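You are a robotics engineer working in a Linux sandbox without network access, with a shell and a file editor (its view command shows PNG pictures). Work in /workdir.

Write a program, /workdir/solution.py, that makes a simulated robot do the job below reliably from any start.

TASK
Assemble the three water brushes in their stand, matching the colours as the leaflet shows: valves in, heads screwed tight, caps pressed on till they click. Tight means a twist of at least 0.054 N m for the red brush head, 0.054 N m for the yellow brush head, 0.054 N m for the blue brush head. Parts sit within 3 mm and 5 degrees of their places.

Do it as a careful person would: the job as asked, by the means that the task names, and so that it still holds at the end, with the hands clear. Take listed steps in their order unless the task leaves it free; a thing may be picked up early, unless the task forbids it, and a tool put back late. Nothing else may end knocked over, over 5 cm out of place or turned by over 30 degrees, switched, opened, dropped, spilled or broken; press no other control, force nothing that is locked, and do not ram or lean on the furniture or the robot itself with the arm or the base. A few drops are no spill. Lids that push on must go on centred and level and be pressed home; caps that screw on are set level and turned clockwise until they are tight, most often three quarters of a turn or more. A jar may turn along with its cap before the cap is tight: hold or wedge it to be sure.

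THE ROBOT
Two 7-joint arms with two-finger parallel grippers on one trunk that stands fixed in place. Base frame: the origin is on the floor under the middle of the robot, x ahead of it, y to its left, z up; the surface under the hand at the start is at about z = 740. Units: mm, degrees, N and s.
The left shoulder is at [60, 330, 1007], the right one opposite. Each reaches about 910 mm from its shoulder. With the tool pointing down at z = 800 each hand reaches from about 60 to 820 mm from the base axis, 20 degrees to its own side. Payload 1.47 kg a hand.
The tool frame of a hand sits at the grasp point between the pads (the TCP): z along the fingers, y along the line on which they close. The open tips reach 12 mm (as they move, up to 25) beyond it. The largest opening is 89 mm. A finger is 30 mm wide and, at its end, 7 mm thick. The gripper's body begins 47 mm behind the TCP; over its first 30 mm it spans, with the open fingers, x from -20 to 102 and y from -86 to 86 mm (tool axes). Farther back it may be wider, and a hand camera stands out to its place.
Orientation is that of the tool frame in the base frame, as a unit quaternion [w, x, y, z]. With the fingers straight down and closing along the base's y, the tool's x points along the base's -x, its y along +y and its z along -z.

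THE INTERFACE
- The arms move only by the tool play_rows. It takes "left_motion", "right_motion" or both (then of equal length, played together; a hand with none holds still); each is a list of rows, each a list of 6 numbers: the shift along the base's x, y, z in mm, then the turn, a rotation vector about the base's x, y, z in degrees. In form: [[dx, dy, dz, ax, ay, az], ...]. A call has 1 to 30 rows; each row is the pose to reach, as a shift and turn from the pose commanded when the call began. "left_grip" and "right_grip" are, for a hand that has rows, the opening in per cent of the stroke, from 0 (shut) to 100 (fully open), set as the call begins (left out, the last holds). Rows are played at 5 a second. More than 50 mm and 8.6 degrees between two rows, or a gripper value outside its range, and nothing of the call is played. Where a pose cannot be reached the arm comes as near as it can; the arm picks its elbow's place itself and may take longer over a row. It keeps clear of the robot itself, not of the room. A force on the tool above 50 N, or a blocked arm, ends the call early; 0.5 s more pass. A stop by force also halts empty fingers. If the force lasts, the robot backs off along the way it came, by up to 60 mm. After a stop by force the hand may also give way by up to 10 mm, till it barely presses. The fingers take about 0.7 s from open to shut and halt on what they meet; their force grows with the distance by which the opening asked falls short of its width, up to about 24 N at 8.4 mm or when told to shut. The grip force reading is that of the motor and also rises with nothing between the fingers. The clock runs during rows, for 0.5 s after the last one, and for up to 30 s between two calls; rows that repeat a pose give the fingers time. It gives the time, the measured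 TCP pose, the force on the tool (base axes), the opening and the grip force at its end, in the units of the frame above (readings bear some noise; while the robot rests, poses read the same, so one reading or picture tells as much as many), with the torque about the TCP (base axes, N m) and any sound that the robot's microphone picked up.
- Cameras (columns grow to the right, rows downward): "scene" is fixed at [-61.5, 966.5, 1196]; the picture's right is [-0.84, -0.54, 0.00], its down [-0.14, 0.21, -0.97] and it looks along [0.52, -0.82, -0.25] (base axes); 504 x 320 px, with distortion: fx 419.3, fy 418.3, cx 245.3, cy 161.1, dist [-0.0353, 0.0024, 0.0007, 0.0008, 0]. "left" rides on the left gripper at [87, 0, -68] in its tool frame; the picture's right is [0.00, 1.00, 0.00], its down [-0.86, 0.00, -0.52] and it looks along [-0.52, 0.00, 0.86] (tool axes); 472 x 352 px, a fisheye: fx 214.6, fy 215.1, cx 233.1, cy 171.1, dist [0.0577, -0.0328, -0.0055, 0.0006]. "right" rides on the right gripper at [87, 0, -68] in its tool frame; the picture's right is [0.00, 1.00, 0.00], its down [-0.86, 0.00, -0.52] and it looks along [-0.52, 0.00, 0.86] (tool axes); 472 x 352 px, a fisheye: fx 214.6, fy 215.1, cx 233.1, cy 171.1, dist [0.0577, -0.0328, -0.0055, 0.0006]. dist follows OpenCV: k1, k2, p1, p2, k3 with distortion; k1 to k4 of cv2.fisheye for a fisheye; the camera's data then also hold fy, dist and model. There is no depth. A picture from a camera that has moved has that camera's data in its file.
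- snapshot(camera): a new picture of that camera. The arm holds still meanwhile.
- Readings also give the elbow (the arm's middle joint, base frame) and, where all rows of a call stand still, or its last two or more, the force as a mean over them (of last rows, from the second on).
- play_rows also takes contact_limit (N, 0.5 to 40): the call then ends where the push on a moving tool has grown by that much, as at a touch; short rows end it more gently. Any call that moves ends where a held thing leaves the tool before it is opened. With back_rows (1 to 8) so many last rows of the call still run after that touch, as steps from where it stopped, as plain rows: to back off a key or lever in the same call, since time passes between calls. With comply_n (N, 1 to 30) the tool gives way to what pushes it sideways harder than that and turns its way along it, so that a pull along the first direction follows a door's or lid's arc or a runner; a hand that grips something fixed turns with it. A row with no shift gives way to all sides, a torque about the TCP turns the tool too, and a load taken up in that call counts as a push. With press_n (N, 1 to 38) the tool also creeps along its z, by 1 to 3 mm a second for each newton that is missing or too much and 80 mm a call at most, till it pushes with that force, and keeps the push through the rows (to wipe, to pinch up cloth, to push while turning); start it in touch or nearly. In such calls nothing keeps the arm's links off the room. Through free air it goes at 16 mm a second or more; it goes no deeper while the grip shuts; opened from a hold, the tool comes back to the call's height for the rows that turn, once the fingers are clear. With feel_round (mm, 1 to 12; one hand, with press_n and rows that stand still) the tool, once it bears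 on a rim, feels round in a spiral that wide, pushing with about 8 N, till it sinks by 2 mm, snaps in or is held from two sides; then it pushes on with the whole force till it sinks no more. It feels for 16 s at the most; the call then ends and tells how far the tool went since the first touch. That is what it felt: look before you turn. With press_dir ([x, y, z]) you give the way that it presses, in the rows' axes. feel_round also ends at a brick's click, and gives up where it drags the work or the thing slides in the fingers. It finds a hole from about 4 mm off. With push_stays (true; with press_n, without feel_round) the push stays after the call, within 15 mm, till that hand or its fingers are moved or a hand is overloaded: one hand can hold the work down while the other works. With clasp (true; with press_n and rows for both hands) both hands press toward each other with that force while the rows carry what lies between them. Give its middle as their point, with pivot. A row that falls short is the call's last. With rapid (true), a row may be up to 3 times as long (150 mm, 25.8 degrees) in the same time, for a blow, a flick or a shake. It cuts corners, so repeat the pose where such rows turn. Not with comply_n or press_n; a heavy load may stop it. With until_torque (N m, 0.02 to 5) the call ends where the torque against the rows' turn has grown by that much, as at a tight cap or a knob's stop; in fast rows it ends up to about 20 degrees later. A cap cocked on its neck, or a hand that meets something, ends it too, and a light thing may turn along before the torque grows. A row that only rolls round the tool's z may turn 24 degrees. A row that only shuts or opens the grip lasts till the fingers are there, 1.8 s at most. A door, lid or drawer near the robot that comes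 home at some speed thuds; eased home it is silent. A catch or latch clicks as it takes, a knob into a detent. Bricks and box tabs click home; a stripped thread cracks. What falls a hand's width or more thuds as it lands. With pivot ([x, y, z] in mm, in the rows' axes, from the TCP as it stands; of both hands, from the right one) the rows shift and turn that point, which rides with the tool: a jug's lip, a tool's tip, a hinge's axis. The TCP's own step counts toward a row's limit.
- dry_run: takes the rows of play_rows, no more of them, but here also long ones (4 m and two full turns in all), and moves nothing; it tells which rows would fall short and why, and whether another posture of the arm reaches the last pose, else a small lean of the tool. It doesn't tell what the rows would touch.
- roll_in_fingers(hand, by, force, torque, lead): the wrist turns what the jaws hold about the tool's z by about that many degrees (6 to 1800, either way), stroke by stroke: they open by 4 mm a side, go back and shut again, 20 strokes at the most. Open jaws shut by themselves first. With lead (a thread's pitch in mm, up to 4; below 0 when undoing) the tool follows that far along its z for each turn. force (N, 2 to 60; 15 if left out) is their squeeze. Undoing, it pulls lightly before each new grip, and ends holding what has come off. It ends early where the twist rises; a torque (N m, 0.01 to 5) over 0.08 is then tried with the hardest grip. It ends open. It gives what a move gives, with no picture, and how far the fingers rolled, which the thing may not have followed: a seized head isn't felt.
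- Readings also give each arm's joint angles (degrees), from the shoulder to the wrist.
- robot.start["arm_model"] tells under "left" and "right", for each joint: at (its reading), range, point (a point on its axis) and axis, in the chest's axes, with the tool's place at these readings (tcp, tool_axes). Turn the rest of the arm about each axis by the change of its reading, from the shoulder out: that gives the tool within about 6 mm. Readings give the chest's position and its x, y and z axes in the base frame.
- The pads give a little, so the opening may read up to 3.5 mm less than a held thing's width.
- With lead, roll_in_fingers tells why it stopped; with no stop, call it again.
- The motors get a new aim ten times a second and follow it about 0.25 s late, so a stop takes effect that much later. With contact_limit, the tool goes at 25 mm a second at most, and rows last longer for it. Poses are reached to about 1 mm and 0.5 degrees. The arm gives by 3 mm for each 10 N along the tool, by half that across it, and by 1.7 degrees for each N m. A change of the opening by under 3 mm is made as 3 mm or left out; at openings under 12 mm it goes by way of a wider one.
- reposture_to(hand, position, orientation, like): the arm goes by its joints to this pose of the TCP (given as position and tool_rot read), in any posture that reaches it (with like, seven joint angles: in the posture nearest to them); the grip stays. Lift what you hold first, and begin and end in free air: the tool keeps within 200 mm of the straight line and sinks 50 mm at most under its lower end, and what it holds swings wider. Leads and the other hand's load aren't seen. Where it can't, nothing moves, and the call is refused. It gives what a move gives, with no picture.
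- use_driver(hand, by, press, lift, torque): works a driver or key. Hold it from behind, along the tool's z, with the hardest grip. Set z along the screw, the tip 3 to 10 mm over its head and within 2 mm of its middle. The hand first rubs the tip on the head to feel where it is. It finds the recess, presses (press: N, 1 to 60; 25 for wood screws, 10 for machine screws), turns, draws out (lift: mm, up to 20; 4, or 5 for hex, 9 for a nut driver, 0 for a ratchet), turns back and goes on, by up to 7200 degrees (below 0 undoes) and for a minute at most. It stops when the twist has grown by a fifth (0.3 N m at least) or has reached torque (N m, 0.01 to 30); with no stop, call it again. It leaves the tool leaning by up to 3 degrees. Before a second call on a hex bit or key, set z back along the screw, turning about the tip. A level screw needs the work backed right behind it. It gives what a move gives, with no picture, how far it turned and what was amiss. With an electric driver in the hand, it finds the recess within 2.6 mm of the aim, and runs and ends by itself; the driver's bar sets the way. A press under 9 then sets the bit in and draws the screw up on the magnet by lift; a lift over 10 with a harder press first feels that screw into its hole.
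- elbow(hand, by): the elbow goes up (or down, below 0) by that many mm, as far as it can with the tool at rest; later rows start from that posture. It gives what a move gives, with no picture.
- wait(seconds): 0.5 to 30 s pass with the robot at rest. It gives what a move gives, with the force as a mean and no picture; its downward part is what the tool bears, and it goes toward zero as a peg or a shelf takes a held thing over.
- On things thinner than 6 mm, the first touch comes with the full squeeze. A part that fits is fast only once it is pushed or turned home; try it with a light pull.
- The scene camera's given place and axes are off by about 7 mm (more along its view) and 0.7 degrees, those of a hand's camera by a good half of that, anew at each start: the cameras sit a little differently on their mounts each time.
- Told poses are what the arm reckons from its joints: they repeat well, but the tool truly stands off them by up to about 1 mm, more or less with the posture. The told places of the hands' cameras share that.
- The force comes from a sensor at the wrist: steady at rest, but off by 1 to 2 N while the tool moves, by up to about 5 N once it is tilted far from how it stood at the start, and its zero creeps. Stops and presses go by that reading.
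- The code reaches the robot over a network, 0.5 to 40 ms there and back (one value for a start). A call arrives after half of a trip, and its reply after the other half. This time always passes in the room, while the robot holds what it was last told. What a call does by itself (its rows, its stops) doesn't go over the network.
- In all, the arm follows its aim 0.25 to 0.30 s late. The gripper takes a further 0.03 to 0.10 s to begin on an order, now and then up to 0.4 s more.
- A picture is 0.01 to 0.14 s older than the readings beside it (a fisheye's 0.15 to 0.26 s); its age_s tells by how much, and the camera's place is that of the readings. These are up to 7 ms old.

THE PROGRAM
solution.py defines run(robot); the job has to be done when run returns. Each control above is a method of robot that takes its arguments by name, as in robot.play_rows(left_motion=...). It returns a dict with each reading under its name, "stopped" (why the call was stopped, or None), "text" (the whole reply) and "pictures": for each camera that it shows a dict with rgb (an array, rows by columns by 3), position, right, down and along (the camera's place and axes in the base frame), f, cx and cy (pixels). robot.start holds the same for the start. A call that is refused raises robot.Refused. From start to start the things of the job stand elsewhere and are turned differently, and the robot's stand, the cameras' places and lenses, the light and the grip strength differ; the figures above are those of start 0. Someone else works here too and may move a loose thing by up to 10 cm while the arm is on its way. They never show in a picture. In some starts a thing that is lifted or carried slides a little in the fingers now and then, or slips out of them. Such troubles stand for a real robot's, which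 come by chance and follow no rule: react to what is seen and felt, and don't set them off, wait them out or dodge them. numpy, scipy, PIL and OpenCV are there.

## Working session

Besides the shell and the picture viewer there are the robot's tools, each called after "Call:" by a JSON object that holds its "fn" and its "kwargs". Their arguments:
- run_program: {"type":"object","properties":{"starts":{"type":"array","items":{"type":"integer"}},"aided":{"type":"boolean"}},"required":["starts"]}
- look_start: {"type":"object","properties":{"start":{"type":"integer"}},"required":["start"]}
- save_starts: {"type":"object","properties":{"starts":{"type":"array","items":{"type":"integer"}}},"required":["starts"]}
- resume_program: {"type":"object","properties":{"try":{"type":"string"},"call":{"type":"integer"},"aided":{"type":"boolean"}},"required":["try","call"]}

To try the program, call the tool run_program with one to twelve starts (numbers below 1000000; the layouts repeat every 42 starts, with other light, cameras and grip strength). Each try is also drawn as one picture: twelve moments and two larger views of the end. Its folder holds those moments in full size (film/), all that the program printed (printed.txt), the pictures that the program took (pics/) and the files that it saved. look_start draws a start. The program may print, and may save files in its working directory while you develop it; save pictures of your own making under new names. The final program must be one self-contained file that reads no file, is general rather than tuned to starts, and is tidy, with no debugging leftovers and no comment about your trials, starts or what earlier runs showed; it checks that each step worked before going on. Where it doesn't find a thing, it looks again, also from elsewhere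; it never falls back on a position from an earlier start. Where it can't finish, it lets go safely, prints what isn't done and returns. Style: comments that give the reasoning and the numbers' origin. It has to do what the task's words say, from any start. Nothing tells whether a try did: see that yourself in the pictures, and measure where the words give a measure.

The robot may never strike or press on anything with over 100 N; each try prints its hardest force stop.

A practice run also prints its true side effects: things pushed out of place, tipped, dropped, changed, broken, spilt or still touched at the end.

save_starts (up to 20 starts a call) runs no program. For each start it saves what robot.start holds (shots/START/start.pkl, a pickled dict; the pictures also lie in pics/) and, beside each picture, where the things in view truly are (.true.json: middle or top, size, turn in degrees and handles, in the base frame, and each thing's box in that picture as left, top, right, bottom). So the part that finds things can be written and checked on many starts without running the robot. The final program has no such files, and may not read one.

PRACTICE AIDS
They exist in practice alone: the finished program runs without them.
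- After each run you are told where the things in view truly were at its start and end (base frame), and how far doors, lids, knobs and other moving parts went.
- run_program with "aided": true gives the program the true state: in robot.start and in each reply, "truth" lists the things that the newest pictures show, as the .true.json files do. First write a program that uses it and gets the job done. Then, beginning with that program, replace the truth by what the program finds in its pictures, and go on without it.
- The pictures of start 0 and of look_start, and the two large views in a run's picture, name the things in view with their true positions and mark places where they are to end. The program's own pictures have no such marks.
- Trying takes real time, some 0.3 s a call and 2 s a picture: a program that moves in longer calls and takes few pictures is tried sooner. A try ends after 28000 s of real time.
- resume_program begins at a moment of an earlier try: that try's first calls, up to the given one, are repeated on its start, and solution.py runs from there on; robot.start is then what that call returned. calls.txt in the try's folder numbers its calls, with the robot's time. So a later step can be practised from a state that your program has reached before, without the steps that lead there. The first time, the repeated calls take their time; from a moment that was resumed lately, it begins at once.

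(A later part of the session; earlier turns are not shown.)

```bash
cd /workdir && cat src/g_find.py src/h_parts.py
```

```text
# ---------------------------------------------------------------- finding the fixtures

class Plan:
    """The work area from above, on a grid with x down the rows and y along them."""
    LOW, HIGH = np.array([250.0, -660.0]), np.array([990.0, 600.0])

    def __init__(self, views, z, step=2.0):
        self.views, self.step = views, step
        x, y = np.meshgrid(*(np.arange(a, b, step) for a, b in zip(self.LOW, self.HIGH)), indexing="ij")
        self.points = np.dstack([x, y, np.full_like(x, z)])
        self.pixels = [view.project(self.points) for view in views]
        # A near view counts for more than a far one.
        self.weights = [(sample(view.map("free"), pixels) > 0.99) * (300 / np.linalg.norm(self.points - view.pose.p, axis=2)) ** 3
                        for view, pixels in zip(views, self.pixels)]

    def layers(self, name):
        return [sample(view.map(name), pixels) for view, pixels in zip(self.views, self.pixels)]

    def mean(self, name):
        total = sum(weight * layer for weight, layer in zip(self.weights, self.layers(name)))
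        return (total / (sum(self.weights) + 0.01)).astype(np.float32)

    def spots(self, name, inner, outer):
        """How much a disc of the material stands out from a ring that begins at the outer radius."""
        reach = int((outer + 4) / self.step)
        radius = self.step * np.hypot(*np.mgrid[-reach:reach + 1, -reach:reach + 1])
        disc, around = radius <= inner, (radius >= outer) & (radius <= outer + 4)
        return cv2.filter2D(self.mean(name), -1, disc / disc.sum() - around / around.sum())

    def peaks(self, score, apart, least, most):
        """The best (score, point) pairs that lie apart."""
        score, found = score.copy(), []
        while len(found) < most and score.max() > least:
            at = np.unravel_index(score.argmax(), score.shape)
            found.append((float(score[at]), self.points[at]))
            cv2.circle(score, (int(at[1]), int(at[0])), int(apart / self.step), -1, -1)
        return found


def table_colour(views):
    """The table fills most of a view from high up, so the median tint of its well-lit pixels is the table's."""
    pixels = np.concatenate([view.rgb[20:200:4, 100:380:4].reshape(-1, 3) for view in views]).astype(float)
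    pixels = pixels[(pixels.max(axis=1) < 250) & (pixels.max(axis=1) > 50)]
    return 3 * np.median(pixels / pixels.sum(axis=1, keepdims=True), axis=0)


def stand_marks(world):
    """The dots, and the mouths of the sockets that are still empty."""
    marks = [(ring(DOT_RADIUS, DOT_HEIGHT, x, DOT_OFFSET), colour) for colour, x in world.slots.items()]
    return marks + [(corners([x, 0, 0], [*SOCKET_SIZE, 0]), "dark") for colour, x in world.slots.items() if not world.built[colour]]


def dot_rows(view):
    """Where one view shows a red, a yellow and a blue dot in a row at the sockets' pitch, as (stand, slots) pairs."""
    plan = Plan([view], STAND_TOP)
    for dots in itertools.product(*(plan.peaks(plan.spots(colour, 6, 10), 15, 0.15, 6) for colour in COLOURS)):
        for order, sign in itertools.product(((0, 1, 2), (1, 0, 2), (0, 2, 1)), (1, -1)):
            a, b, c = (dots[i][1] for i in order)
            if np.linalg.norm(a + c - 2 * b) < 10 and abs(np.linalg.norm(c - a) - 2 * SOCKET_PITCH) < 9:
                R = frame(Z, sign * (c - a))
                yield (Pose((a + b + c) / 3 - DOT_OFFSET * R[:, 1], R),
                       {COLOURS[i]: sign * (place - 1) * SOCKET_PITCH for place, i in enumerate(order)})


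def find_stand(world, views):
    """Takes the row of dots that the most views bear out; the leaflet's print has such rows too. Each view gets
    its own fit, since a camera may not be calibrated yet. Tells if the stand was found."""
    options = []
    for pose, slots in itertools.chain(*map(dot_rows, views)):
        if slots == world.slots or not world.slots:
            trial = copy.copy(world)
            trial.stand, trial.slots = pose, slots
            fits = [fit(stand_marks(trial), pose, [view], [8, 8, 0, 0, 0, 3], reach=9, solids=trial.brush_solids()) for view in views]
            options.append((sum(support ** 3 for _, support in fits), fits, slots))
    if not options or max(option[0] for option in options) < 0.5:
        return False
    _, fits, world.slots = max(options, key=lambda option: option[0])
    world.stand = max(zip(fits, views), key=lambda pair: pair[0][1] ** 2 * pair[1].scale(pair[0][0].p))[0][0]
    return True


def calibrate(hand, far, near):
    """Finds how the camera sits on the hand: the dots must be in the same place from every view. What is left of
    the stand's height is the arm's bias. Tells if all near views agree, which they don't if the stand was moved."""
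    world = hand.cell.world

    def unpack(x):
        return Pose(x[:3], turn(x[3:6], 1.0)), world.stand.nudged(np.r_[x[6:9], 0, 0, x[9]])

    def misses(x):   # in units of the 0.4 mm that the arm's pose is good to; the mount is good to 4 mm and 0.6 degrees
        mount, stand = unpack(x)
        return np.concatenate([(view.project(stand(dot), view.told @ mount) - pixel) / view.scale(stand.p) / 0.4
                               for view, dot, pixel in sightings] + [x[:3] / 4, x[3:6] / 0.6])

    for _ in range(2):   # the first round's mount helps to find the dots that it missed
        sightings = []
        for view, (colour, x) in itertools.product(far + near, world.slots.items()):
            dot = Pose(world.stand([x, DOT_OFFSET, DOT_HEIGHT]), world.stand.R)
            if shows(view, dot(ring(DOT_RADIUS + 2)), []).all():
                seen, support = fit([(ring(DOT_RADIUS), colour)], dot, [view], [8, 8, 0, 0, 0, 0], reach=min(13, 8 * view.scale(dot.p)))
                if support > 0.8:
                    sightings.append((view, [x, DOT_OFFSET, DOT_HEIGHT], view.project(seen.p)))
        if len(sightings) < 6:
            return False
        solution = least_squares(misses, np.zeros(10), loss="soft_l1", f_scale=2)
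        hand.mount, stand = unpack(solution.x)
        world.stand = Pose([*stand.p[:2], STAND_TOP], stand.R)
        hand.bias = world.stand.p - stand.p
        for view in far + near:
            view.maps.pop("free")
    sizes = np.linalg.norm(solution.fun[:-6].reshape(-1, 2), axis=1)
    agreeing = [view for (view, _, _), size in zip(sightings, sizes) if size < 6]
    return len(near) >= 4 and all(view in agreeing for view in near)


def find_boards(views):
    """Squares of wood with bare table round them; the edges on top tell rails from pegs, and which way they run."""
    plan = Plan(views, BOARD_TOP, 4.0)
    wood = np.maximum(plan.mean("wood"), 0.6 * plan.mean("colourful"))
    yaws, scores = np.arange(0, 90, 3), []
    for yaw in yaws:
        out = np.abs(grid(range(-42, 43), range(-42, 43)) * plan.step @ turn(Z, yaw)[:2, :2]).max(axis=1).reshape(85, 85) - Board.SIZE / 2
        inside, outside = (out < 0) & (out > -30), (out > 0) & (out < 16)
        scores.append(cv2.filter2D(wood, -1, inside / inside.sum() - outside / outside.sum()))
    boards = []
    for _, point in plan.peaks(np.max(scores, axis=0), 190, 0.5, 2):
        row, column = np.round((point[:2] - plan.LOW) / plan.step).astype(int)
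        pose = Pose(point, turn(Z, yaws[np.argmax([score[row, column] for score in scores])]))
        near = sorted(views, key=lambda view: -view.scale(point))[:3]
        pose, _ = fit(Board(pose, False).pieces()[:1], pose, near, [4, 4, 0, 0, 0, 3])
        options = [Board(pose.nudged([0, 0, 0, 0, 0, yaw]), railed) for railed in (True, False) for yaw in (0, 90, 180, 270)]
        boards.append(max(options, key=lambda board: fit(board.pieces()[1:], board.pose, near, np.zeros(6), reach=1.5)[1]))
    return boards


def find_leaflet(views):
    """The leaning plane on which the print looks the same from all views, and the stretch of it that has print."""
    prints = []
    for view in views:
        grey = np.log(view.map("rgb").min(axis=2) + 15)
        prints.append((cv2.GaussianBlur(grey, (0, 0), 1.3) - cv2.GaussianBlur(grey, (0, 0), 6)).clip(-0.15, 0.15) * view.map("free"))

    def sheet(x, yaw):
        return Pose([x, 0, TABLE], turn(Z, yaw) @ turn(Y, LEAFLET_LEAN) @ np.column_stack([-Y, Z, -X]))

    def agreement(x, yaw, step):
        across = np.arange(-500, 500, step)
        points = sheet(x, yaw)(grid(across, np.arange(45, 150, step), [0]))
        layers = np.array([sample(image, view.project(points)) for image, view in zip(prints, views)])
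        return across, (layers.sum(axis=0) ** 2 - (layers ** 2).sum(axis=0)).reshape(len(across), -1).sum(axis=1)

    best = max(grid(np.arange(620, 940, 8), np.arange(-12, 13, 3)), key=lambda place: agreement(*place, 9)[1].sum())
    best = max(best + grid(np.arange(-8, 9, 2), np.arange(-3, 3.1, 0.75)), key=lambda place: agreement(*place, 5)[1].sum())
    across, printed = agreement(*best, 2)
    printed = np.sqrt(np.maximum(printed, 0))
    width = int(LEAFLET_SIZE[0] / 2) - 10   # the print has a margin of 10 mm
    middle = across[np.convolve(printed, np.ones(width), "same").argmax()]
    # The print is lopsided, so the sheet's own edges have the last word.
    paper = [(corners([0, LEAFLET_SIZE[1] / 2, 0], [*LEAFLET_SIZE, 0]), None)]
    fits = [fit(paper, sheet(*best).nudged([middle + shift, 0, 0, 0, 0, 0]), views, [6, 1, 1, 0, 0.5, 0], reach=3)
            for shift in range(-36, 37, 8)]
    return max(fits, key=lambda result: result[1])[0]


def find_clutter(world, views):
    """Boxes over whatever else is big and colourful. Its height isn't seen, so it is taken as that of a folded shirt."""
    plan = Plan(views, TABLE + 10, 6.0)
    strange = plan.mean("colourful") > 0.6
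    points = plan.points.reshape(-1, 3)
    for solid in world.solids():
        if solid not in world.clutter:
            strange &= solid.distance(points).reshape(strange.shape) > 8
    strange &= plan.mean("wood") < 0.4
    strange = cv2.morphologyEx(strange.astype(np.uint8), cv2.MORPH_OPEN, np.ones((6, 6), np.uint8))
    boxes = []
    for row in range(0, len(strange), 5):   # strips of 30 mm follow the outline closely enough
        ends = np.flatnonzero(np.diff(np.r_[0, strange[row:row + 5].max(axis=0), 0].astype(int))).reshape(-1, 2)
        for first, last in plan.LOW[1] + (ends - 0.5) * plan.step:
            middle = np.array([plan.LOW[0] + (row + 2) * plan.step, (first + last) / 2, TABLE + 15])
            if could_lie_at(world, middle):
                boxes.append(Solid(Pose(middle, np.eye(3)), [15, (last - first) / 2, 15]))
                if last - first > 60:
                    boxes.append(Solid(Pose(middle + 30 * Z, np.eye(3)), [15, (last - first) / 2 - 25, 20]))
    return boxes


# ---------------------------------------------------------------- finding the parts

# The stretches of each part that show its colour, as (from, to, radius).
SHOWN = {"barrel": [(0, 90, 9.5), (90, 102, 6.5)], "valve": [(0, 10, 3.6), (10, 21, 5.7)],
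         "head": [(0, 27, 10)], "cap": [(0, 49, 9.5)]}
LYING_HEIGHT = {"barrel": 7.5, "valve": 5.7, "head": 10.0, "cap": 9.6}


def material_of(kind, colour):
    return "black" if kind == "valve" else colour


def likeness(kind, colour, middles, axes, views):
    """For many poses at once: how well the part's colour fills its shape, and stops at its sides and at both ends."""
    stretches, total, weight = SHOWN[kind], 0.0, 1e-6
    for view in views:
        scale = view.scale(middles[0])
        margin, ray = max(2.5, 1.8 / scale), unit(middles - view.pose.p)
        side = unit(np.cross(axes, ray) + 1e-6)
        along, end_on = np.cross(ray, side), np.abs((axes * ray).sum(axis=1))[:, None, None]
        (bottom, _, low), (_, top, high) = stretches[0], stretches[-1]
        # Probes as (along the axis, to the side, past an end's face as it is seen, and a plain margin past that).
        groups = [[(z, k * r, 0, 0) for a, b, r in stretches for z in np.linspace(a + 2, b - 2, (b - a) // 8 + 2) for k in (-0.6, 0, 0.6)],
                  [(z, k * (r + margin), 0, 0) for a, b, r in stretches for z in np.linspace(a + 3, b - 3, (b - a) // 8 + 2) for k in (-1, 1)],
                  [(bottom, k * low, -low, -margin) for k in (-0.5, 0, 0.5)], [(top, k * high, high, margin) for k in (-0.5, 0, 0.5)]]
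        means, seen = [], []
        for group in groups:
            z, out, face, past = np.array(group).T[:, None, :, None]
            pixels = view.project(middles[:, None] + (z - MIDDLE[kind]) * axes[:, None] + out * side[:, None] + (face * end_on + past) * along[:, None])
            free = sample(view.map("free"), pixels)
            means.append((sample(view.map(material_of(kind, colour)), pixels) * free).sum(axis=1) / (free.sum(axis=1) + 1e-6))
            seen.append(free.mean(axis=1))
        share = np.mean(seen, axis=0) ** 4 * scale ** 2
        total = total + share * (means[0] - 0.5 * means[1] - 0.3 * means[2] - 0.3 * means[3])
        weight = weight + share
    return total / (weight + 0.02)


def lay(kind, middle, axis):
    """The pose of a part with its x level."""
    R = frame(axis, np.cross(Z, axis) + 1e-6 * Y)
    return Pose(middle - MIDDLE[kind] * R[:, 2], R)


def unrest(kind, middles, axes, supports):
    """A penalty for poses that float, sink into their support, or lean: nearly all parts lie flat or stand."""
    down = (axes * axes[:, 2:] - Z)[:, None]
    z, radius = np.array([(z, min(r, LYING_HEIGHT[kind])) for a, b, r in SHOWN[kind] for z in np.linspace(a, b, (b - a) // 6 + 1)]).T
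    underside = (middles[:, None] + (z - MIDDLE[kind])[:, None] * axes[:, None] + radius[:, None] * down).reshape(-1, 3)
    gaps = np.min([underside[:, 2] - TABLE] + [solid.distance(underside) for solid in supports], axis=0)
    gap = gaps.reshape(len(middles), -1).min(axis=1)
    return 0.02 * np.clip(gap - 1, 0, 10) + 0.05 * np.maximum(-gap - 1, 0) + 0.2 * np.abs(axes[:, 2]) * np.linalg.norm(axes[:, :2], axis=1)


def search(world, kind, colour, point, views, spread):
    """The likeliest pose near a point, lying, leaning or standing, as (likeness, middle, axis)."""
    supports = [solid for board in world.boards for solid in board.solids() if solid.distance(point[None])[0] < SHOWN[kind][-1][1] / 2 + spread + 10]
    ways = [heading(yaw) for yaw in range(0, 180 if kind in ("head", "cap") else 360, 20)]
    poses = [(point + [x, y, z], way) for x, y in grid(*[np.linspace(-spread, spread, 4)] * 2) for z in (-9, 0, 9) for way in ways + [Z]]
    middles, axes = np.array(poses).transpose(1, 0, 2)
    rng, size = np.random.default_rng(0), np.array([[spread / 3, spread / 3, 3.5], [0.2, 0.2, 0.2]])
    for round_ in range(6):   # each round scatters new poses round the best ones, less widely than the last
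        scores = likeness(kind, colour, middles, axes, views) - unrest(kind, middles, axes, supports)
        order = np.argsort(-scores)[:10]
        best = scores[order[0]], middles[order[0]], axes[order[0]]
        if best[0] < 0.15 + 0.05 * round_:
            break
        noise = rng.normal(size=(2, 160, 3)) * size[:, None]
        noise[:, :10], noise[1, 80:, 2] = 0, 0
        middles, axes = np.tile(middles[order], (16, 1)) + noise[0], unit(np.tile(axes[order], (16, 1)) + noise[1])
        size *= 0.68
    return best


def closed_end(cap, views):
    """Above 0 if the cap's top looks like its closed end, which has an opaque band of fuller colour than the tube."""
    votes = 0.0
    for view in views:
        facing = frame(cap.pose.axis, view.pose.p - cap.middle)
        points = np.array([[cap.pose(z * Z) + 9.5 * facing @ heading(around) for around in (-50, -30, -10, 10, 30, 50)]
                           for z in (LENGTH["cap"] - 2.2, LENGTH["cap"] - 8, 2.2, 8)])
        rgb = view.at("rgb", points)
        fullness = np.log(np.ptp(rgb, axis=2) + 5)
        if view.at("free", points).min() > 0.99:
            side_on = np.linalg.norm(np.cross(cap.pose.axis, unit(view.pose.p - cap.middle)))
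            votes += np.median(fullness[0] - fullness[1] - fullness[2] + fullness[3]) * (side_on * view.scale(cap.middle)) ** 2
    return votes


def nose_end(head, views, solids):
    """Above 0 if the head's top looks like its nose: the end that faces a camera is white there, or else a dark bore."""
    votes = 0.0
    for view in views:
        toward = unit(view.pose.p - head.middle)
        facing, end_on = frame(head.pose.axis, toward), toward @ head.pose.axis
        face = head.middle + np.sign(end_on) * MIDDLE["head"] * head.pose.axis + np.outer([-3, 0, 3], facing[:, 1])
        wall = np.array([head.middle + 10 * facing @ heading(around) for around in (-45, -20, 20, 45)])
        if shows(view, np.vstack([face, wall]), solids).all():
            whiter = np.log((np.median(view.at("rgb", face).min(axis=1)) + 5) / (np.median(view.at("rgb", wall).min(axis=1)) + 5))
            pixels = 10 * abs(end_on) * view.scale(head.middle)   # half the face's width, as it is seen
            votes += np.sign(end_on) * np.clip(whiter - 0.25, -0.4, 0.4) * ramp(pixels, 2, 8)
    return votes


def trace(part, views, solids=()):
    """The part moved onto its edges, and their support. One that nearly lies flat or stands straight does so exactly."""
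    kind, pivot = part.kind, MIDDLE[part.kind] * Z
    pose, _ = fit(part.pieces(), part.pose, views, [3, 2, 3, 7, 10, 3], pivot, max(3.0, 4 * views[0].scale(part.middle)), solids)
    slant, nearly = angle(pose.axis, Z), 14 if kind == "valve" else 5
    slack = [2, 2, 2, 5, 5, 3]
    if abs(slant - 90) < nearly:
        pose, slack = lay(kind, pose(pivot), pose.axis * [1, 1, 0]), [2, 2, 2, 0, 5, 0]
    elif abs(slant - 90) > 90 - nearly:
        pose, slack = lay(kind, pose(pivot), Z * np.sign(pose.axis[2])), [2, 2, 2, 0, 0, 0]
    pose, support = fit(part.pieces(), pose, views, slack, pivot, 2.5, solids)
    return part.at(pose), support


def identify(kind, colour, middle, axis, views, solids=()):
    """Fits the part both ways round, and returns the better one with its edges' support."""
    options, ways = [], [axis, -axis]
    if kind == "valve":   # so stubby that its colour says little about its slant
        level = unit(axis * [1, 1, 0] + 1e-6 * X)
        ways = [Z] + [level * sign * np.cos(slant) + Z * np.sin(slant) for sign in (1, -1) for slant in (-0.7, 0, 0.7)]
        ways = [way for way in ways if abs(way @ axis) > 0.6]
    for way in ways:
        shift = (way - axis) * (MIDDLE[kind] - SHOWN[kind][-1][1] / 2)
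        part, support = trace(Part(kind, colour, lay(kind, middle + shift, way)), views, solids)
        if kind == "cap":
            hint = closed_end(part, views)
        elif kind == "head":
            hint = nose_end(part, views, solids) + fit(part.pieces()[1:], part.pose, views, [0.5, 0.5, 1, 3, 3, 0], MIDDLE[kind] * Z, 2, solids)[1]
        else:
            hint = 0.5 * likeness(kind, colour, part.middle[None], part.pose.axis[None], views)[0]
        slanted = abs(part.pose.axis[2]) * np.linalg.norm(part.pose.axis[:2])
        options.append((support + hint - 0.3 * slanted, support, part))
    _, support, part = max(options, key=lambda option: option[0])
    return part, support


def could_lie_at(world, point):
    """False for the leaflet's print and the stand's dots and sockets, which look much like parts."""
    on_leaflet = world.leaflet.local(point)
    in_stand = np.abs(world.stand.local(point) - STAND_OFFSET * Y)[:2] < STAND_SIZE[:2] / 2
    return not (abs(on_leaflet[0]) < LEAFLET_SIZE[0] / 2 and on_leaflet[2] < 0) and not in_stand.all()


def overlap(part, other):
    cores = part.pose(np.outer(np.linspace(3, SHOWN[part.kind][-1][1] - 3, 8), Z))
    return min(solid.distance(cores).min() for solid in other.solids()) < 1


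def nearest_views(world, views, point, count):
    """The nearest views that have the point in sight."""
    views = [view for view in views if shows(view, point[None], world.fixtures())[0]]
    return sorted(views, key=lambda view: -view.scale(point))[:count]


def doubt(world, point):
    return 0.4 * sum(np.linalg.norm(point - place) < 12 for place in world.mistaken)


def find_parts(world, views, wanted):
    """Looks over the whole table for the wanted (kind, colour) pairs; the best matches get their places first."""
    plan, options = Plan(views, BOARD_TOP + 9), []
    for kind, colour in dict.fromkeys(wanted):
        spots = plan.spots("black", 4, 10) if kind == "valve" else plan.spots(colour, 7, 18)
        points = [point for _, point in plan.peaks(spots, 14 if kind == "valve" else 22, 0.15, 40) if could_lie_at(world, point)]
        sights = [(point, nearest_views(world, views, point, 3)) for point in points[:14 if kind == "valve" else 8]]
        guesses = [(*search(world, kind, colour, point, near, 24 if kind == "barrel" else 9), near) for point, near in sights if near]
        parts = []
        for score, middle, axis, near in sorted(guesses, key=lambda guess: doubt(world, guess[1]) - guess[0]):
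            if score > 0.4 and len(parts) <= wanted.count((kind, colour)) and could_lie_at(world, middle) \
                    and all(np.linalg.norm(middle - part.middle) > 7 for part in parts):
                part, support = identify(kind, colour, middle, axis, near, world.fixtures())
                parts.append(part)
                options.append((score + 0.5 * support - doubt(world, middle), part))
    found, missing = [], list(wanted)
    for score, part in sorted(options, key=lambda option: -option[0]):
        if (part.kind, part.colour) in missing and not any(overlap(part, other) or overlap(other, part) for other in found):
            missing.remove((part.kind, part.colour))
            found.append(part)
    return found
```

```bash
cd /workdir && cat src/i_plan.py src/j_survey.py src/k_pick.py
```

```text
# ---------------------------------------------------------------- choosing how to hold a part

WIDTH = {"barrel": 20.0, "valve": 11.4, "head": 20.0, "cap": 19.0}
# The stretch of each part's axis that the pads may bear on, and the length of it that makes a good hold.
BEARING = {"barrel": (52, 87, 18), "valve": (10, 19, 8), "head": (0, 26, 16), "cap": (12, 47, 16)}
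PAD_LENGTH = 32.0
# Heights of a part's foot over its seat: where it meets the brush or the stand, and where it is let go.
ENTRY = {"barrel": 28.0, "valve": 10.0, "head": 24.0, "cap": 36.0}
REST = {"barrel": 0.0, "valve": 0.0, "head": 6.0, "cap": 0.0}


def tool_on_part(kind, pitch, side, out, along):
    """The tool in a part's axes, with the hand on the part's +y side. Pitch is 0 for a hand that comes along the
    axis from the top, and 90 for one square to it. Side 1 has the camera toward the top. The fingertips' middle is
    so far out from the axis and along it."""
    fingers = turn(X, -pitch) @ -Z
    return Pose(out * Y + along * Z - tip_depth(WIDTH[kind]) * fingers, frame(fingers, side * (turn(X, -pitch) @ -Y)))


def rooms(points, shifts, solids):
    """The least gap of the points to the solids and the table, for each of many shifts."""
    moved = (points + shifts[:, None]).reshape(-1, 3)
    return np.min([moved[:, 2] - TABLE] + [solid.distance(moved) for solid in solids], axis=0).reshape(len(shifts), -1).min(axis=1)


@functools.lru_cache(maxsize=None)
def holds(kind, pitch, to_put):
    """The ways that the pads can bear on a part at a pitch, as rows of (out, along, merit). A hold that is to put
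    the part in must reach past its axis, and keep the fingers off what the part goes into."""
    first, last, enough = BEARING[kind]
    table = grid([0], np.arange(-9, 7.1, 0.75 if pitch else 3), np.arange(first - 10, last + 13, 1 if kind == "valve" else 2))
    tool = tool_on_part(kind, pitch, 1, 0, 0)
    x, _, z = tool.local(np.outer(np.arange(first + 0.5, last), Z) - table[:, None]).transpose(2, 0, 1)
    back = tip_depth(WIDTH[kind]) - z
    inside = np.minimum(np.minimum(FINGER_HALF_WIDTH - np.abs(x), PAD_LENGTH - back) + 3, back + (0 if to_put else 3))
    bearing = ramp(inside, 0, 3).sum(axis=1) / enough
    merit = np.minimum(bearing, 1) + 0.015 * np.minimum(inside.max(axis=1), 7) - 0.008 * np.abs(x.mean(axis=1))
    usable = bearing > 0.4
    if to_put:
        world = World()
        world.stand, world.slots = Pose(STAND_TOP * Z, np.eye(3)), {"red": 0.0}
        world.built["red"], world.fast = KINDS[:KINDS.index(kind)], {("head", "red")}
        fingers = (world.seat(kind, "red") @ tool)(finger_balls(WIDTH[kind])[:, :3]) + Z * REST[kind]
        merit -= 0.2 * (rooms(fingers, table, world.solids()) < 1)
        usable &= rooms(fingers + Z * (3 if kind == "valve" else 0), table, world.solids()) > 1   # a valve is pressed home later
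    return np.column_stack([table[:, 1:], merit])[usable]


def near(solids, point, within):
    return [solid for solid in solids if solid.distance(point[None])[0] < within]


class Grasp:
    """A tool pose on a part, the part in tool axes, the opening to come down with, and how good all that is."""

    def __init__(self, tool, held, opening, merit):
        self.tool, self.held, self.opening, self.merit = tool, held, opening, merit


def best_hold(table, pose, tool, width, opening, solids):
    """Of the holds at one pitch and roll, the best that leaves the fingers 1.2 mm of room, as (merit, out, along)."""
    fingers = tool(np.vstack([finger_balls(opening), finger_balls(width)])[:, :3])
    tips = fingers.reshape(2, -1, 14, 3)[[0, 1], :, [2, 0]].reshape(-1, 3)   # outer edges when open, inner when shut
    # The tips' edges alone sift out most holds; the rest are tried with the whole fingers and the tips' way down.
    for points in (tips, np.vstack([fingers] + [tips + Z * up for up in (7, 14, 21)])):
        room = rooms(points, table[:, :2] @ pose.R[:, 1:].T, solids)
        merits = table[:, 2] + 0.07 * np.minimum(room, 3)
        order = [i for i in np.argsort(-merits) if room[i] >= 1.2][:14]
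        if not order:
            return None
        best, table = (merits[order[0]], *table[order[0], :2]), table[order]
    return best


def grasps(world, part, to_put=True):
    """Grasps that leave the fingers and the palm room, the best first."""
    kind, width = part.kind, WIDTH[part.kind]
    solids = near(world.solids(skip=[part]), part.middle, 260)
    close = near(solids, part.middle, 40 + LENGTH[kind] / 2)
    standing = abs(part.pose.axis[2]) > 0.7
    rolls = (0, 180) if kind == "barrel" else range(0, 360, 15) if standing else (0, 12, -12, 22, -22, 32, -32)
    pitches = (0, 20, 35, 45, 60, 70, 80, 90) + (() if to_put else (105, 120, 135, 160, 180))
    found = []
    for pitch, roll, opening in itertools.product(pitches, rolls, (width + 9, width + 4)):
        pose = part.pose.nudged([0, 0, 0, 0, 0, roll])
        tool = pose @ tool_on_part(kind, pitch, 1, 0, 0)
        hold = tool.axis[2] < -0.55 and len(holds(kind, pitch, to_put)) and best_hold(holds(kind, pitch, to_put), pose, tool, width, opening, close)
        for side in (1, -1) if hold else ():
            grip = tool_on_part(kind, pitch, side, *hold[1:])
            room = clearance(placed(palm_balls(opening), pose @ grip), solids + part.solids())
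            if room >= 4 and (pitch or side == 1):
                # A hand that is nearly upright at the table and slants down at the stand has most room in both
                # places; with its camera on the top's side, it looks down on what the part goes into.
                awkward = (0.004 * pitch if standing else 0.009 * abs(pitch - 70) + 0.005 * abs(roll)) \
                    + 0.25 * (side < 0) + 0.15 * (opening < width + 5) + 0.02 * max(10 - room, 0)
                found.append(Grasp(pose @ grip, Part(kind, part.colour, grip.inverse()), opening, hold[0] - awkward))
    return sorted(found, key=lambda grasp: -grasp.merit)


def postures_along(hand, poses, opening, solids):
    """(cost, joints at the first pose) for poses that are passed in straight moves, or None."""
    palm = palm_balls(opening)
    found = hand.posture(poses[-1], solids, need=3, tool_balls=palm)
    if found:
        cost, joints = found
        for pose in poses[-2::-1]:
            joints = hand.arm.solve(pose, joints, margin=10)
            if joints is None or hand.room(joints, solids, palm) < 3:
                return None
        return cost, joints
    return None


def approach(held, seat, aside):
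    """The tool's poses for putting a part in: drawn back and aside, so that neither the fingers nor the part hide
    the place; risen from there; over the place; and home."""
    home = seat @ held.pose.inverse()
    over = home + Z * (ENTRY[held.kind] + 12)
    back = home + (home.R @ [0, 42 * aside, -50] + Z * {"barrel": 48, "valve": 30, "head": 35, "cap": 5}[held.kind])
    return back, back + Z * max(over.p[2] - back.p[2], 0), over, home + Z * REST[held.kind]


def plan_put(hand, held, colour):
    """The joints to begin from, the seat's turn about its axis and the side to look from, or None. Only a barrel's
    turn is bound."""
    world, options = hand.cell.world, []
    others = world.solids(skip_brush=colour)
    balls = np.vstack([finger_balls(WIDTH[held.kind] + 12), palm_balls(WIDTH[held.kind] + 12)])
    laden = np.vstack([balls, held.balls()])
    for yaw, aside in grid((0, 180) if held.kind == "barrel" else range(0, 360, 15), (-1, 1)):
        seat = world.seat(held.kind, colour).nudged([0, 0, 0, 0, 0, yaw])
        back, risen, over, home = poses = approach(held, seat, aside)
        room = min(clearance(placed(balls, home), others), *(clearance(placed(laden, pose), others) for pose in (back, risen.toward(over, 0.5), over)))
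        if room >= 4:
            hidden = any(solid.blocks(seat(ENTRY[held.kind] * Z)[None], back(CAMERA.p))[0] for solid in world.brush_solids(but=colour))
            awkward = angle(seat.R[:, 1], (hand.arm.points[0] - seat.p) * [1, 1, 0])
            options.append((awkward - 3 * min(room, 18) + 60 * hidden + hand.cell.whim(80), yaw, aside, poses))
    for _, yaw, aside, poses in sorted(options, key=lambda option: option[0])[:16]:
        found = postures_along(hand, poses, WIDTH[held.kind], world.solids())
        if found:
            return found[1], yaw, aside
    return None


HOVER = 55.0   # a part that is so far under the fingertips shows above them in the picture


def plan_pick(hand, part, colour=None):
    """The best grasp that the arm can make, and that can put the part into that colour's place if one is given,
    with the joints to hover over it. None if there is none."""
    world, can_put, options = hand.cell.world, {}, []
    solids = world.solids(skip=[part])
    rated = [(grasp.merit - hand.cell.whim(0.3), grasp) for grasp in grasps(world, part, colour is not None)]
    for merit, grasp in sorted(rated, key=lambda option: -option[0])[:60]:
        if options and merit < options[0][0]:
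            break
        slant = tuple(grasp.held.pose.axis.round(2))
        if can_put.get(slant, True):
            found = postures_along(hand, [grasp.tool + HOVER * Z, grasp.tool], grasp.opening, solids)
            if found and slant not in can_put:
                can_put[slant] = colour is None or plan_put(hand, grasp.held, colour) is not None
            if found and can_put[slant]:
                options.append((merit - 0.0004 * found[0], grasp, found[1]))
                options.sort(key=lambda option: -option[0])
                if len(options) == 4:
                    break
    return options[0][1:] if options else None


# ---------------------------------------------------------------- getting to know the table

# Places of the camera (y toward the hand's own side), and how far the fingers lean forward there. The first three see
# that half of the table from three directions; the others look again, lower and from elsewhere.
SURVEY = [((470, 370, 1080), 40), ((470, 90, 1080), 40), ((680, 230, 1060), 32)]
SURVEY_AGAIN = [((330, 250, 1050), 30), ((560, 480, 1000), 35), ((600, 20, 1040), 30), ((730, 400, 1000), 35)]


def survey(hand, places=SURVEY):
    """Pictures of the table from high up, with the fingers shut so that they hide little."""
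    hand.other.park()
    hand.grip(0)
    views = []
    for eye, lean in places:
        R = frame(turn(Y, -lean) @ -Z, X)
        try:
            hand.reach(Pose(np.array(eye) * [1, hand.side, 1] - R @ CAMERA.p, R))
            views.append(hand.picture())
        except Trouble as trouble:
            print(trouble)
    return views


def circle_stand(hand):
    """Pictures of the dots with the hand turned and tilted in turn; only that tells its camera's offset from theirs."""
    middle, views = hand.cell.world.stand([0, DOT_OFFSET / 2, 0]), []
    outward = heading_of(middle - hand.arm.points[0])
    for yaw, lean, height in ((0, 55, 75), (-115, 0, 60), (0, 0, 100), (115, 0, 60)):
        # Leaning outward gives the arm more reach, and a higher place more room.
        for more, higher, share in grid((0, 20, 35), (0, 40), (1, 0.8)):
            R = turn(Z, outward) @ turn(Y, -max(lean, more)) @ turn(Z, yaw * share) @ frame(-Z, X)
            ray = R @ turn(Y, 13) @ CAMERA.axis
            eye = middle + ray * (height + higher + (R @ CAMERA.p)[2]) / ray[2]
            try:
                hand.reach(Pose(eye - R @ CAMERA.p, R))
            except Trouble:
                continue
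            views.append(hand.picture())
            break
    return views


def seek_stand(hand, views=None):
    """Finds the stand in the given survey or a new one, else from other places. Returns the views that show it."""
    views = views or survey(hand)
    if not find_stand(hand.cell.world, views):
        views = survey(hand, SURVEY_AGAIN)
        if not find_stand(hand.cell.world, views):
            raise Trouble("the stand isn't found")
    return views


def explore(cell):
    """Finds the fixtures, measures both cameras' mounts on the stand's dots, and then finds the parts."""
    world, views = cell.world, []
    for hand in cell.hands.values():
        own = survey(hand)
        hand.white = table_colour(own)
        world.leaflet = world.leaflet or find_leaflet(own)
        for _ in range(3):
            own = seek_stand(hand, own)
            if calibrate(hand, own, circle_stand(hand)):
                break
            own = survey(hand)
        views += own
    world.leaflet = find_leaflet(views)
    take_stock(cell, views)


def take_stock(cell, views=None):
    """Finds everything loose anew. Where that has not helped before, it also looks from other places."""
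    world = cell.world
    if views is None:
        places = SURVEY + (SURVEY_AGAIN if cell.setbacks > 1 else [])
        views = [view for hand in cell.hands.values() for view in survey(hand, places)]
        find_stand(world, views)
    for view in views:
        view.cover([solid.pose(corners(np.zeros(3), 2 * solid.half)) for solid in world.brush_solids()])
    world.boards = find_boards(views)
    wanted = [(kind, None if kind == "valve" else colour) for kind in KINDS for colour in COLOURS if kind not in world.built[colour]]
    world.loose = find_parts(world, views, wanted)
    world.clutter = find_clutter(world, views)


# ---------------------------------------------------------------- picking a part up

class Gone(Trouble):
    """The part isn't where it was thought to be."""


def eyes_round(world, part, headings, elevations, distance=135.0):
    """Camera places round a part; those with no other thing in the line of sight come first."""
    eyes = [part.middle + distance * (heading(yaw) * np.cos(up) + Z * np.sin(up)) for up in np.radians(elevations) for yaw in headings]
    marks = part.pose(np.outer([0, SHOWN[part.kind][-1][1]], Z)) + 3 * Z
    others = near(world.solids(skip=[part]), part.middle, distance)
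    return sorted(eyes, key=lambda eye: any(solid.blocks(marks, eye).any() for solid in others))


def recognise(world, part, views, spread):
    """The part as close views show it, or Gone."""
    score, middle, axis = search(world, part.kind, part.colour, part.middle, views, spread)
    if score < 0.4:
        world.mistaken.append(part.middle)
        raise Gone(f"the {part} isn't where it was")
    return middle, axis


def examine(hand, part):
    """Looks at a part from above and then from the side, along it if it lies: that shows which way round it is.
    Puts it and its neighbours right in the world."""
    world, kind = hand.cell.world, part.kind
    hand.other.park()
    hand.grip(0)
    back = heading_of(hand.arm.points[0] - part.middle)
    views = [hand.look(part.middle, eyes_round(world, part, back + np.array([180, 90, -90, 0]), [60] if kind == "valve" else [85, 70]))]
    middle, axis = recognise(world, part, views, 12)
    part.pose = lay(kind, middle, axis)
    if kind == "valve" or abs(axis[2]) > 0.7:
        headings = heading_of(views[0].pose.p - middle) + np.array([90, -90, 135, -135])
    else:
        headings = heading_of(axis) + np.array([0, 180, 25, -25, 155, 205])
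    views.append(hand.look(middle, eyes_round(world, part, headings, [48, 62])))
    seen, support = identify(kind, part.colour, *recognise(world, part, views, 6), views, world.fixtures())
    if support < 0.4:
        world.mistaken.append(part.middle)
        raise Gone(f"the {part} doesn't look like one from near")
    part.pose = seen.pose
    for other in world.loose:
        if other is not part and near(other.solids(), part.middle, 35 + LENGTH[kind] / 2):
            seen, support = identify(other.kind, other.colour, other.middle, other.pose.axis, views, world.fixtures())
            if support > 0.5:
                other.pose = seen.pose


def holding(hand):
    """The pads give a little, and a round part that sits at their very edge reads narrower still."""
    return hand.held is not None and -3.5 < hand.opening - WIDTH[hand.held.kind] < 2.5


def check_hold(hand):
    if not holding(hand):
        name, hand.held = hand.held, None
        raise Gone(f"the {name} isn't between the fingers")


def pick(hand, part, grasp, joints):
    """Hovers, makes sure that the part is still there, comes down feeling for obstacles, grips and lifts."""
    world = hand.cell.world
    hand.grip(grasp.opening)
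    hand.go(joints, grasp.tool + HOVER * Z)
    view = hand.picture()
    if fit(part.pieces(), part.pose, [view], [1, 1, 1, 1, 1, 0], MIDDLE[part.kind] * Z, 3.0, world.fixtures())[1] < 0.3:
        raise Gone(f"the {part} has moved")
    high = grasp.tool + Z * (LENGTH[part.kind] * abs(part.pose.axis[2]) + 18)
    touched = hand.glide(high, contact_limit=4) or hand.glide(grasp.tool, step=2.0, contact_limit=3)
    if touched and hand.pose.p[2] > grasp.tool.p[2] + 1.5:
        hand.glide(grasp.tool + HOVER * Z)
        raise Trouble(f"the fingers met something on their way round the {part}")
    if touched:   # shutting them while they touch a board would drag it along
        hand.glide(hand.aim + Z * 1.2)
    hand.grip(0)
    world.loose.remove(part)
    hand.held = part.at(grasp.held.pose + (hand.pose.local(part.middle) - grasp.held.middle) * [1, 0, 1])
    hand.glide(hand.aim + 15 * Z, step=5.0)
    hand.glide(grasp.tool + (HOVER + 15) * Z)
    check_hold(hand)


def lay_down(hand):
    """Sets the held part down by feel on a free patch of the table: lying, unless the hand would be too level for that."""
    world, held = hand.cell.world, hand.held
    solids, fingers = world.solids(), held.pose.R[2]
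    spots = grid(range(380, 701, 40), range(-400, 401, 40), [TABLE])
    room = np.min([solid.distance(spots) for solid in solids], axis=0)
    spots = spots[np.argsort(np.linalg.norm(spots - [420, 180 * hand.side, TABLE], axis=1) - 8 * np.minimum(room, 90))]
    for spot, yaw in itertools.product(spots[:8], (180, 135, 225, 90, 270, 0)):
        if abs(fingers[2]) < 0.85:
            pose = lay(held.kind, spot + Z * LYING_HEIGHT[held.kind], heading(yaw))
        else:
            pose = Pose(spot + Z * LENGTH[held.kind] * (fingers[2] > 0), frame(-Z * np.sign(fingers[2]), heading(yaw)))
        tool = pose @ held.pose.inverse()
        found = postures_along(hand, [tool + HOVER * Z, tool + 5 * Z], WIDTH[held.kind], solids)
        if found:
            hand.go(found[1], tool + HOVER * Z)
            if not hand.glide(tool + 15 * Z, contact_limit=3):
                hand.glide(tool - 6 * Z, step=1.5, contact_limit=2)
            check_hold(hand)
            hand.grip(hand.opening + 9)
            hand.held = None
            world.loose.append(held.at(pose))
            hand.glide(hand.aim + 20 * Z, step=5.0)
            hand.glide(tool + (HOVER + 15) * Z)
            return
    raise Trouble(f"there is no room to lay the {held} down")
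```

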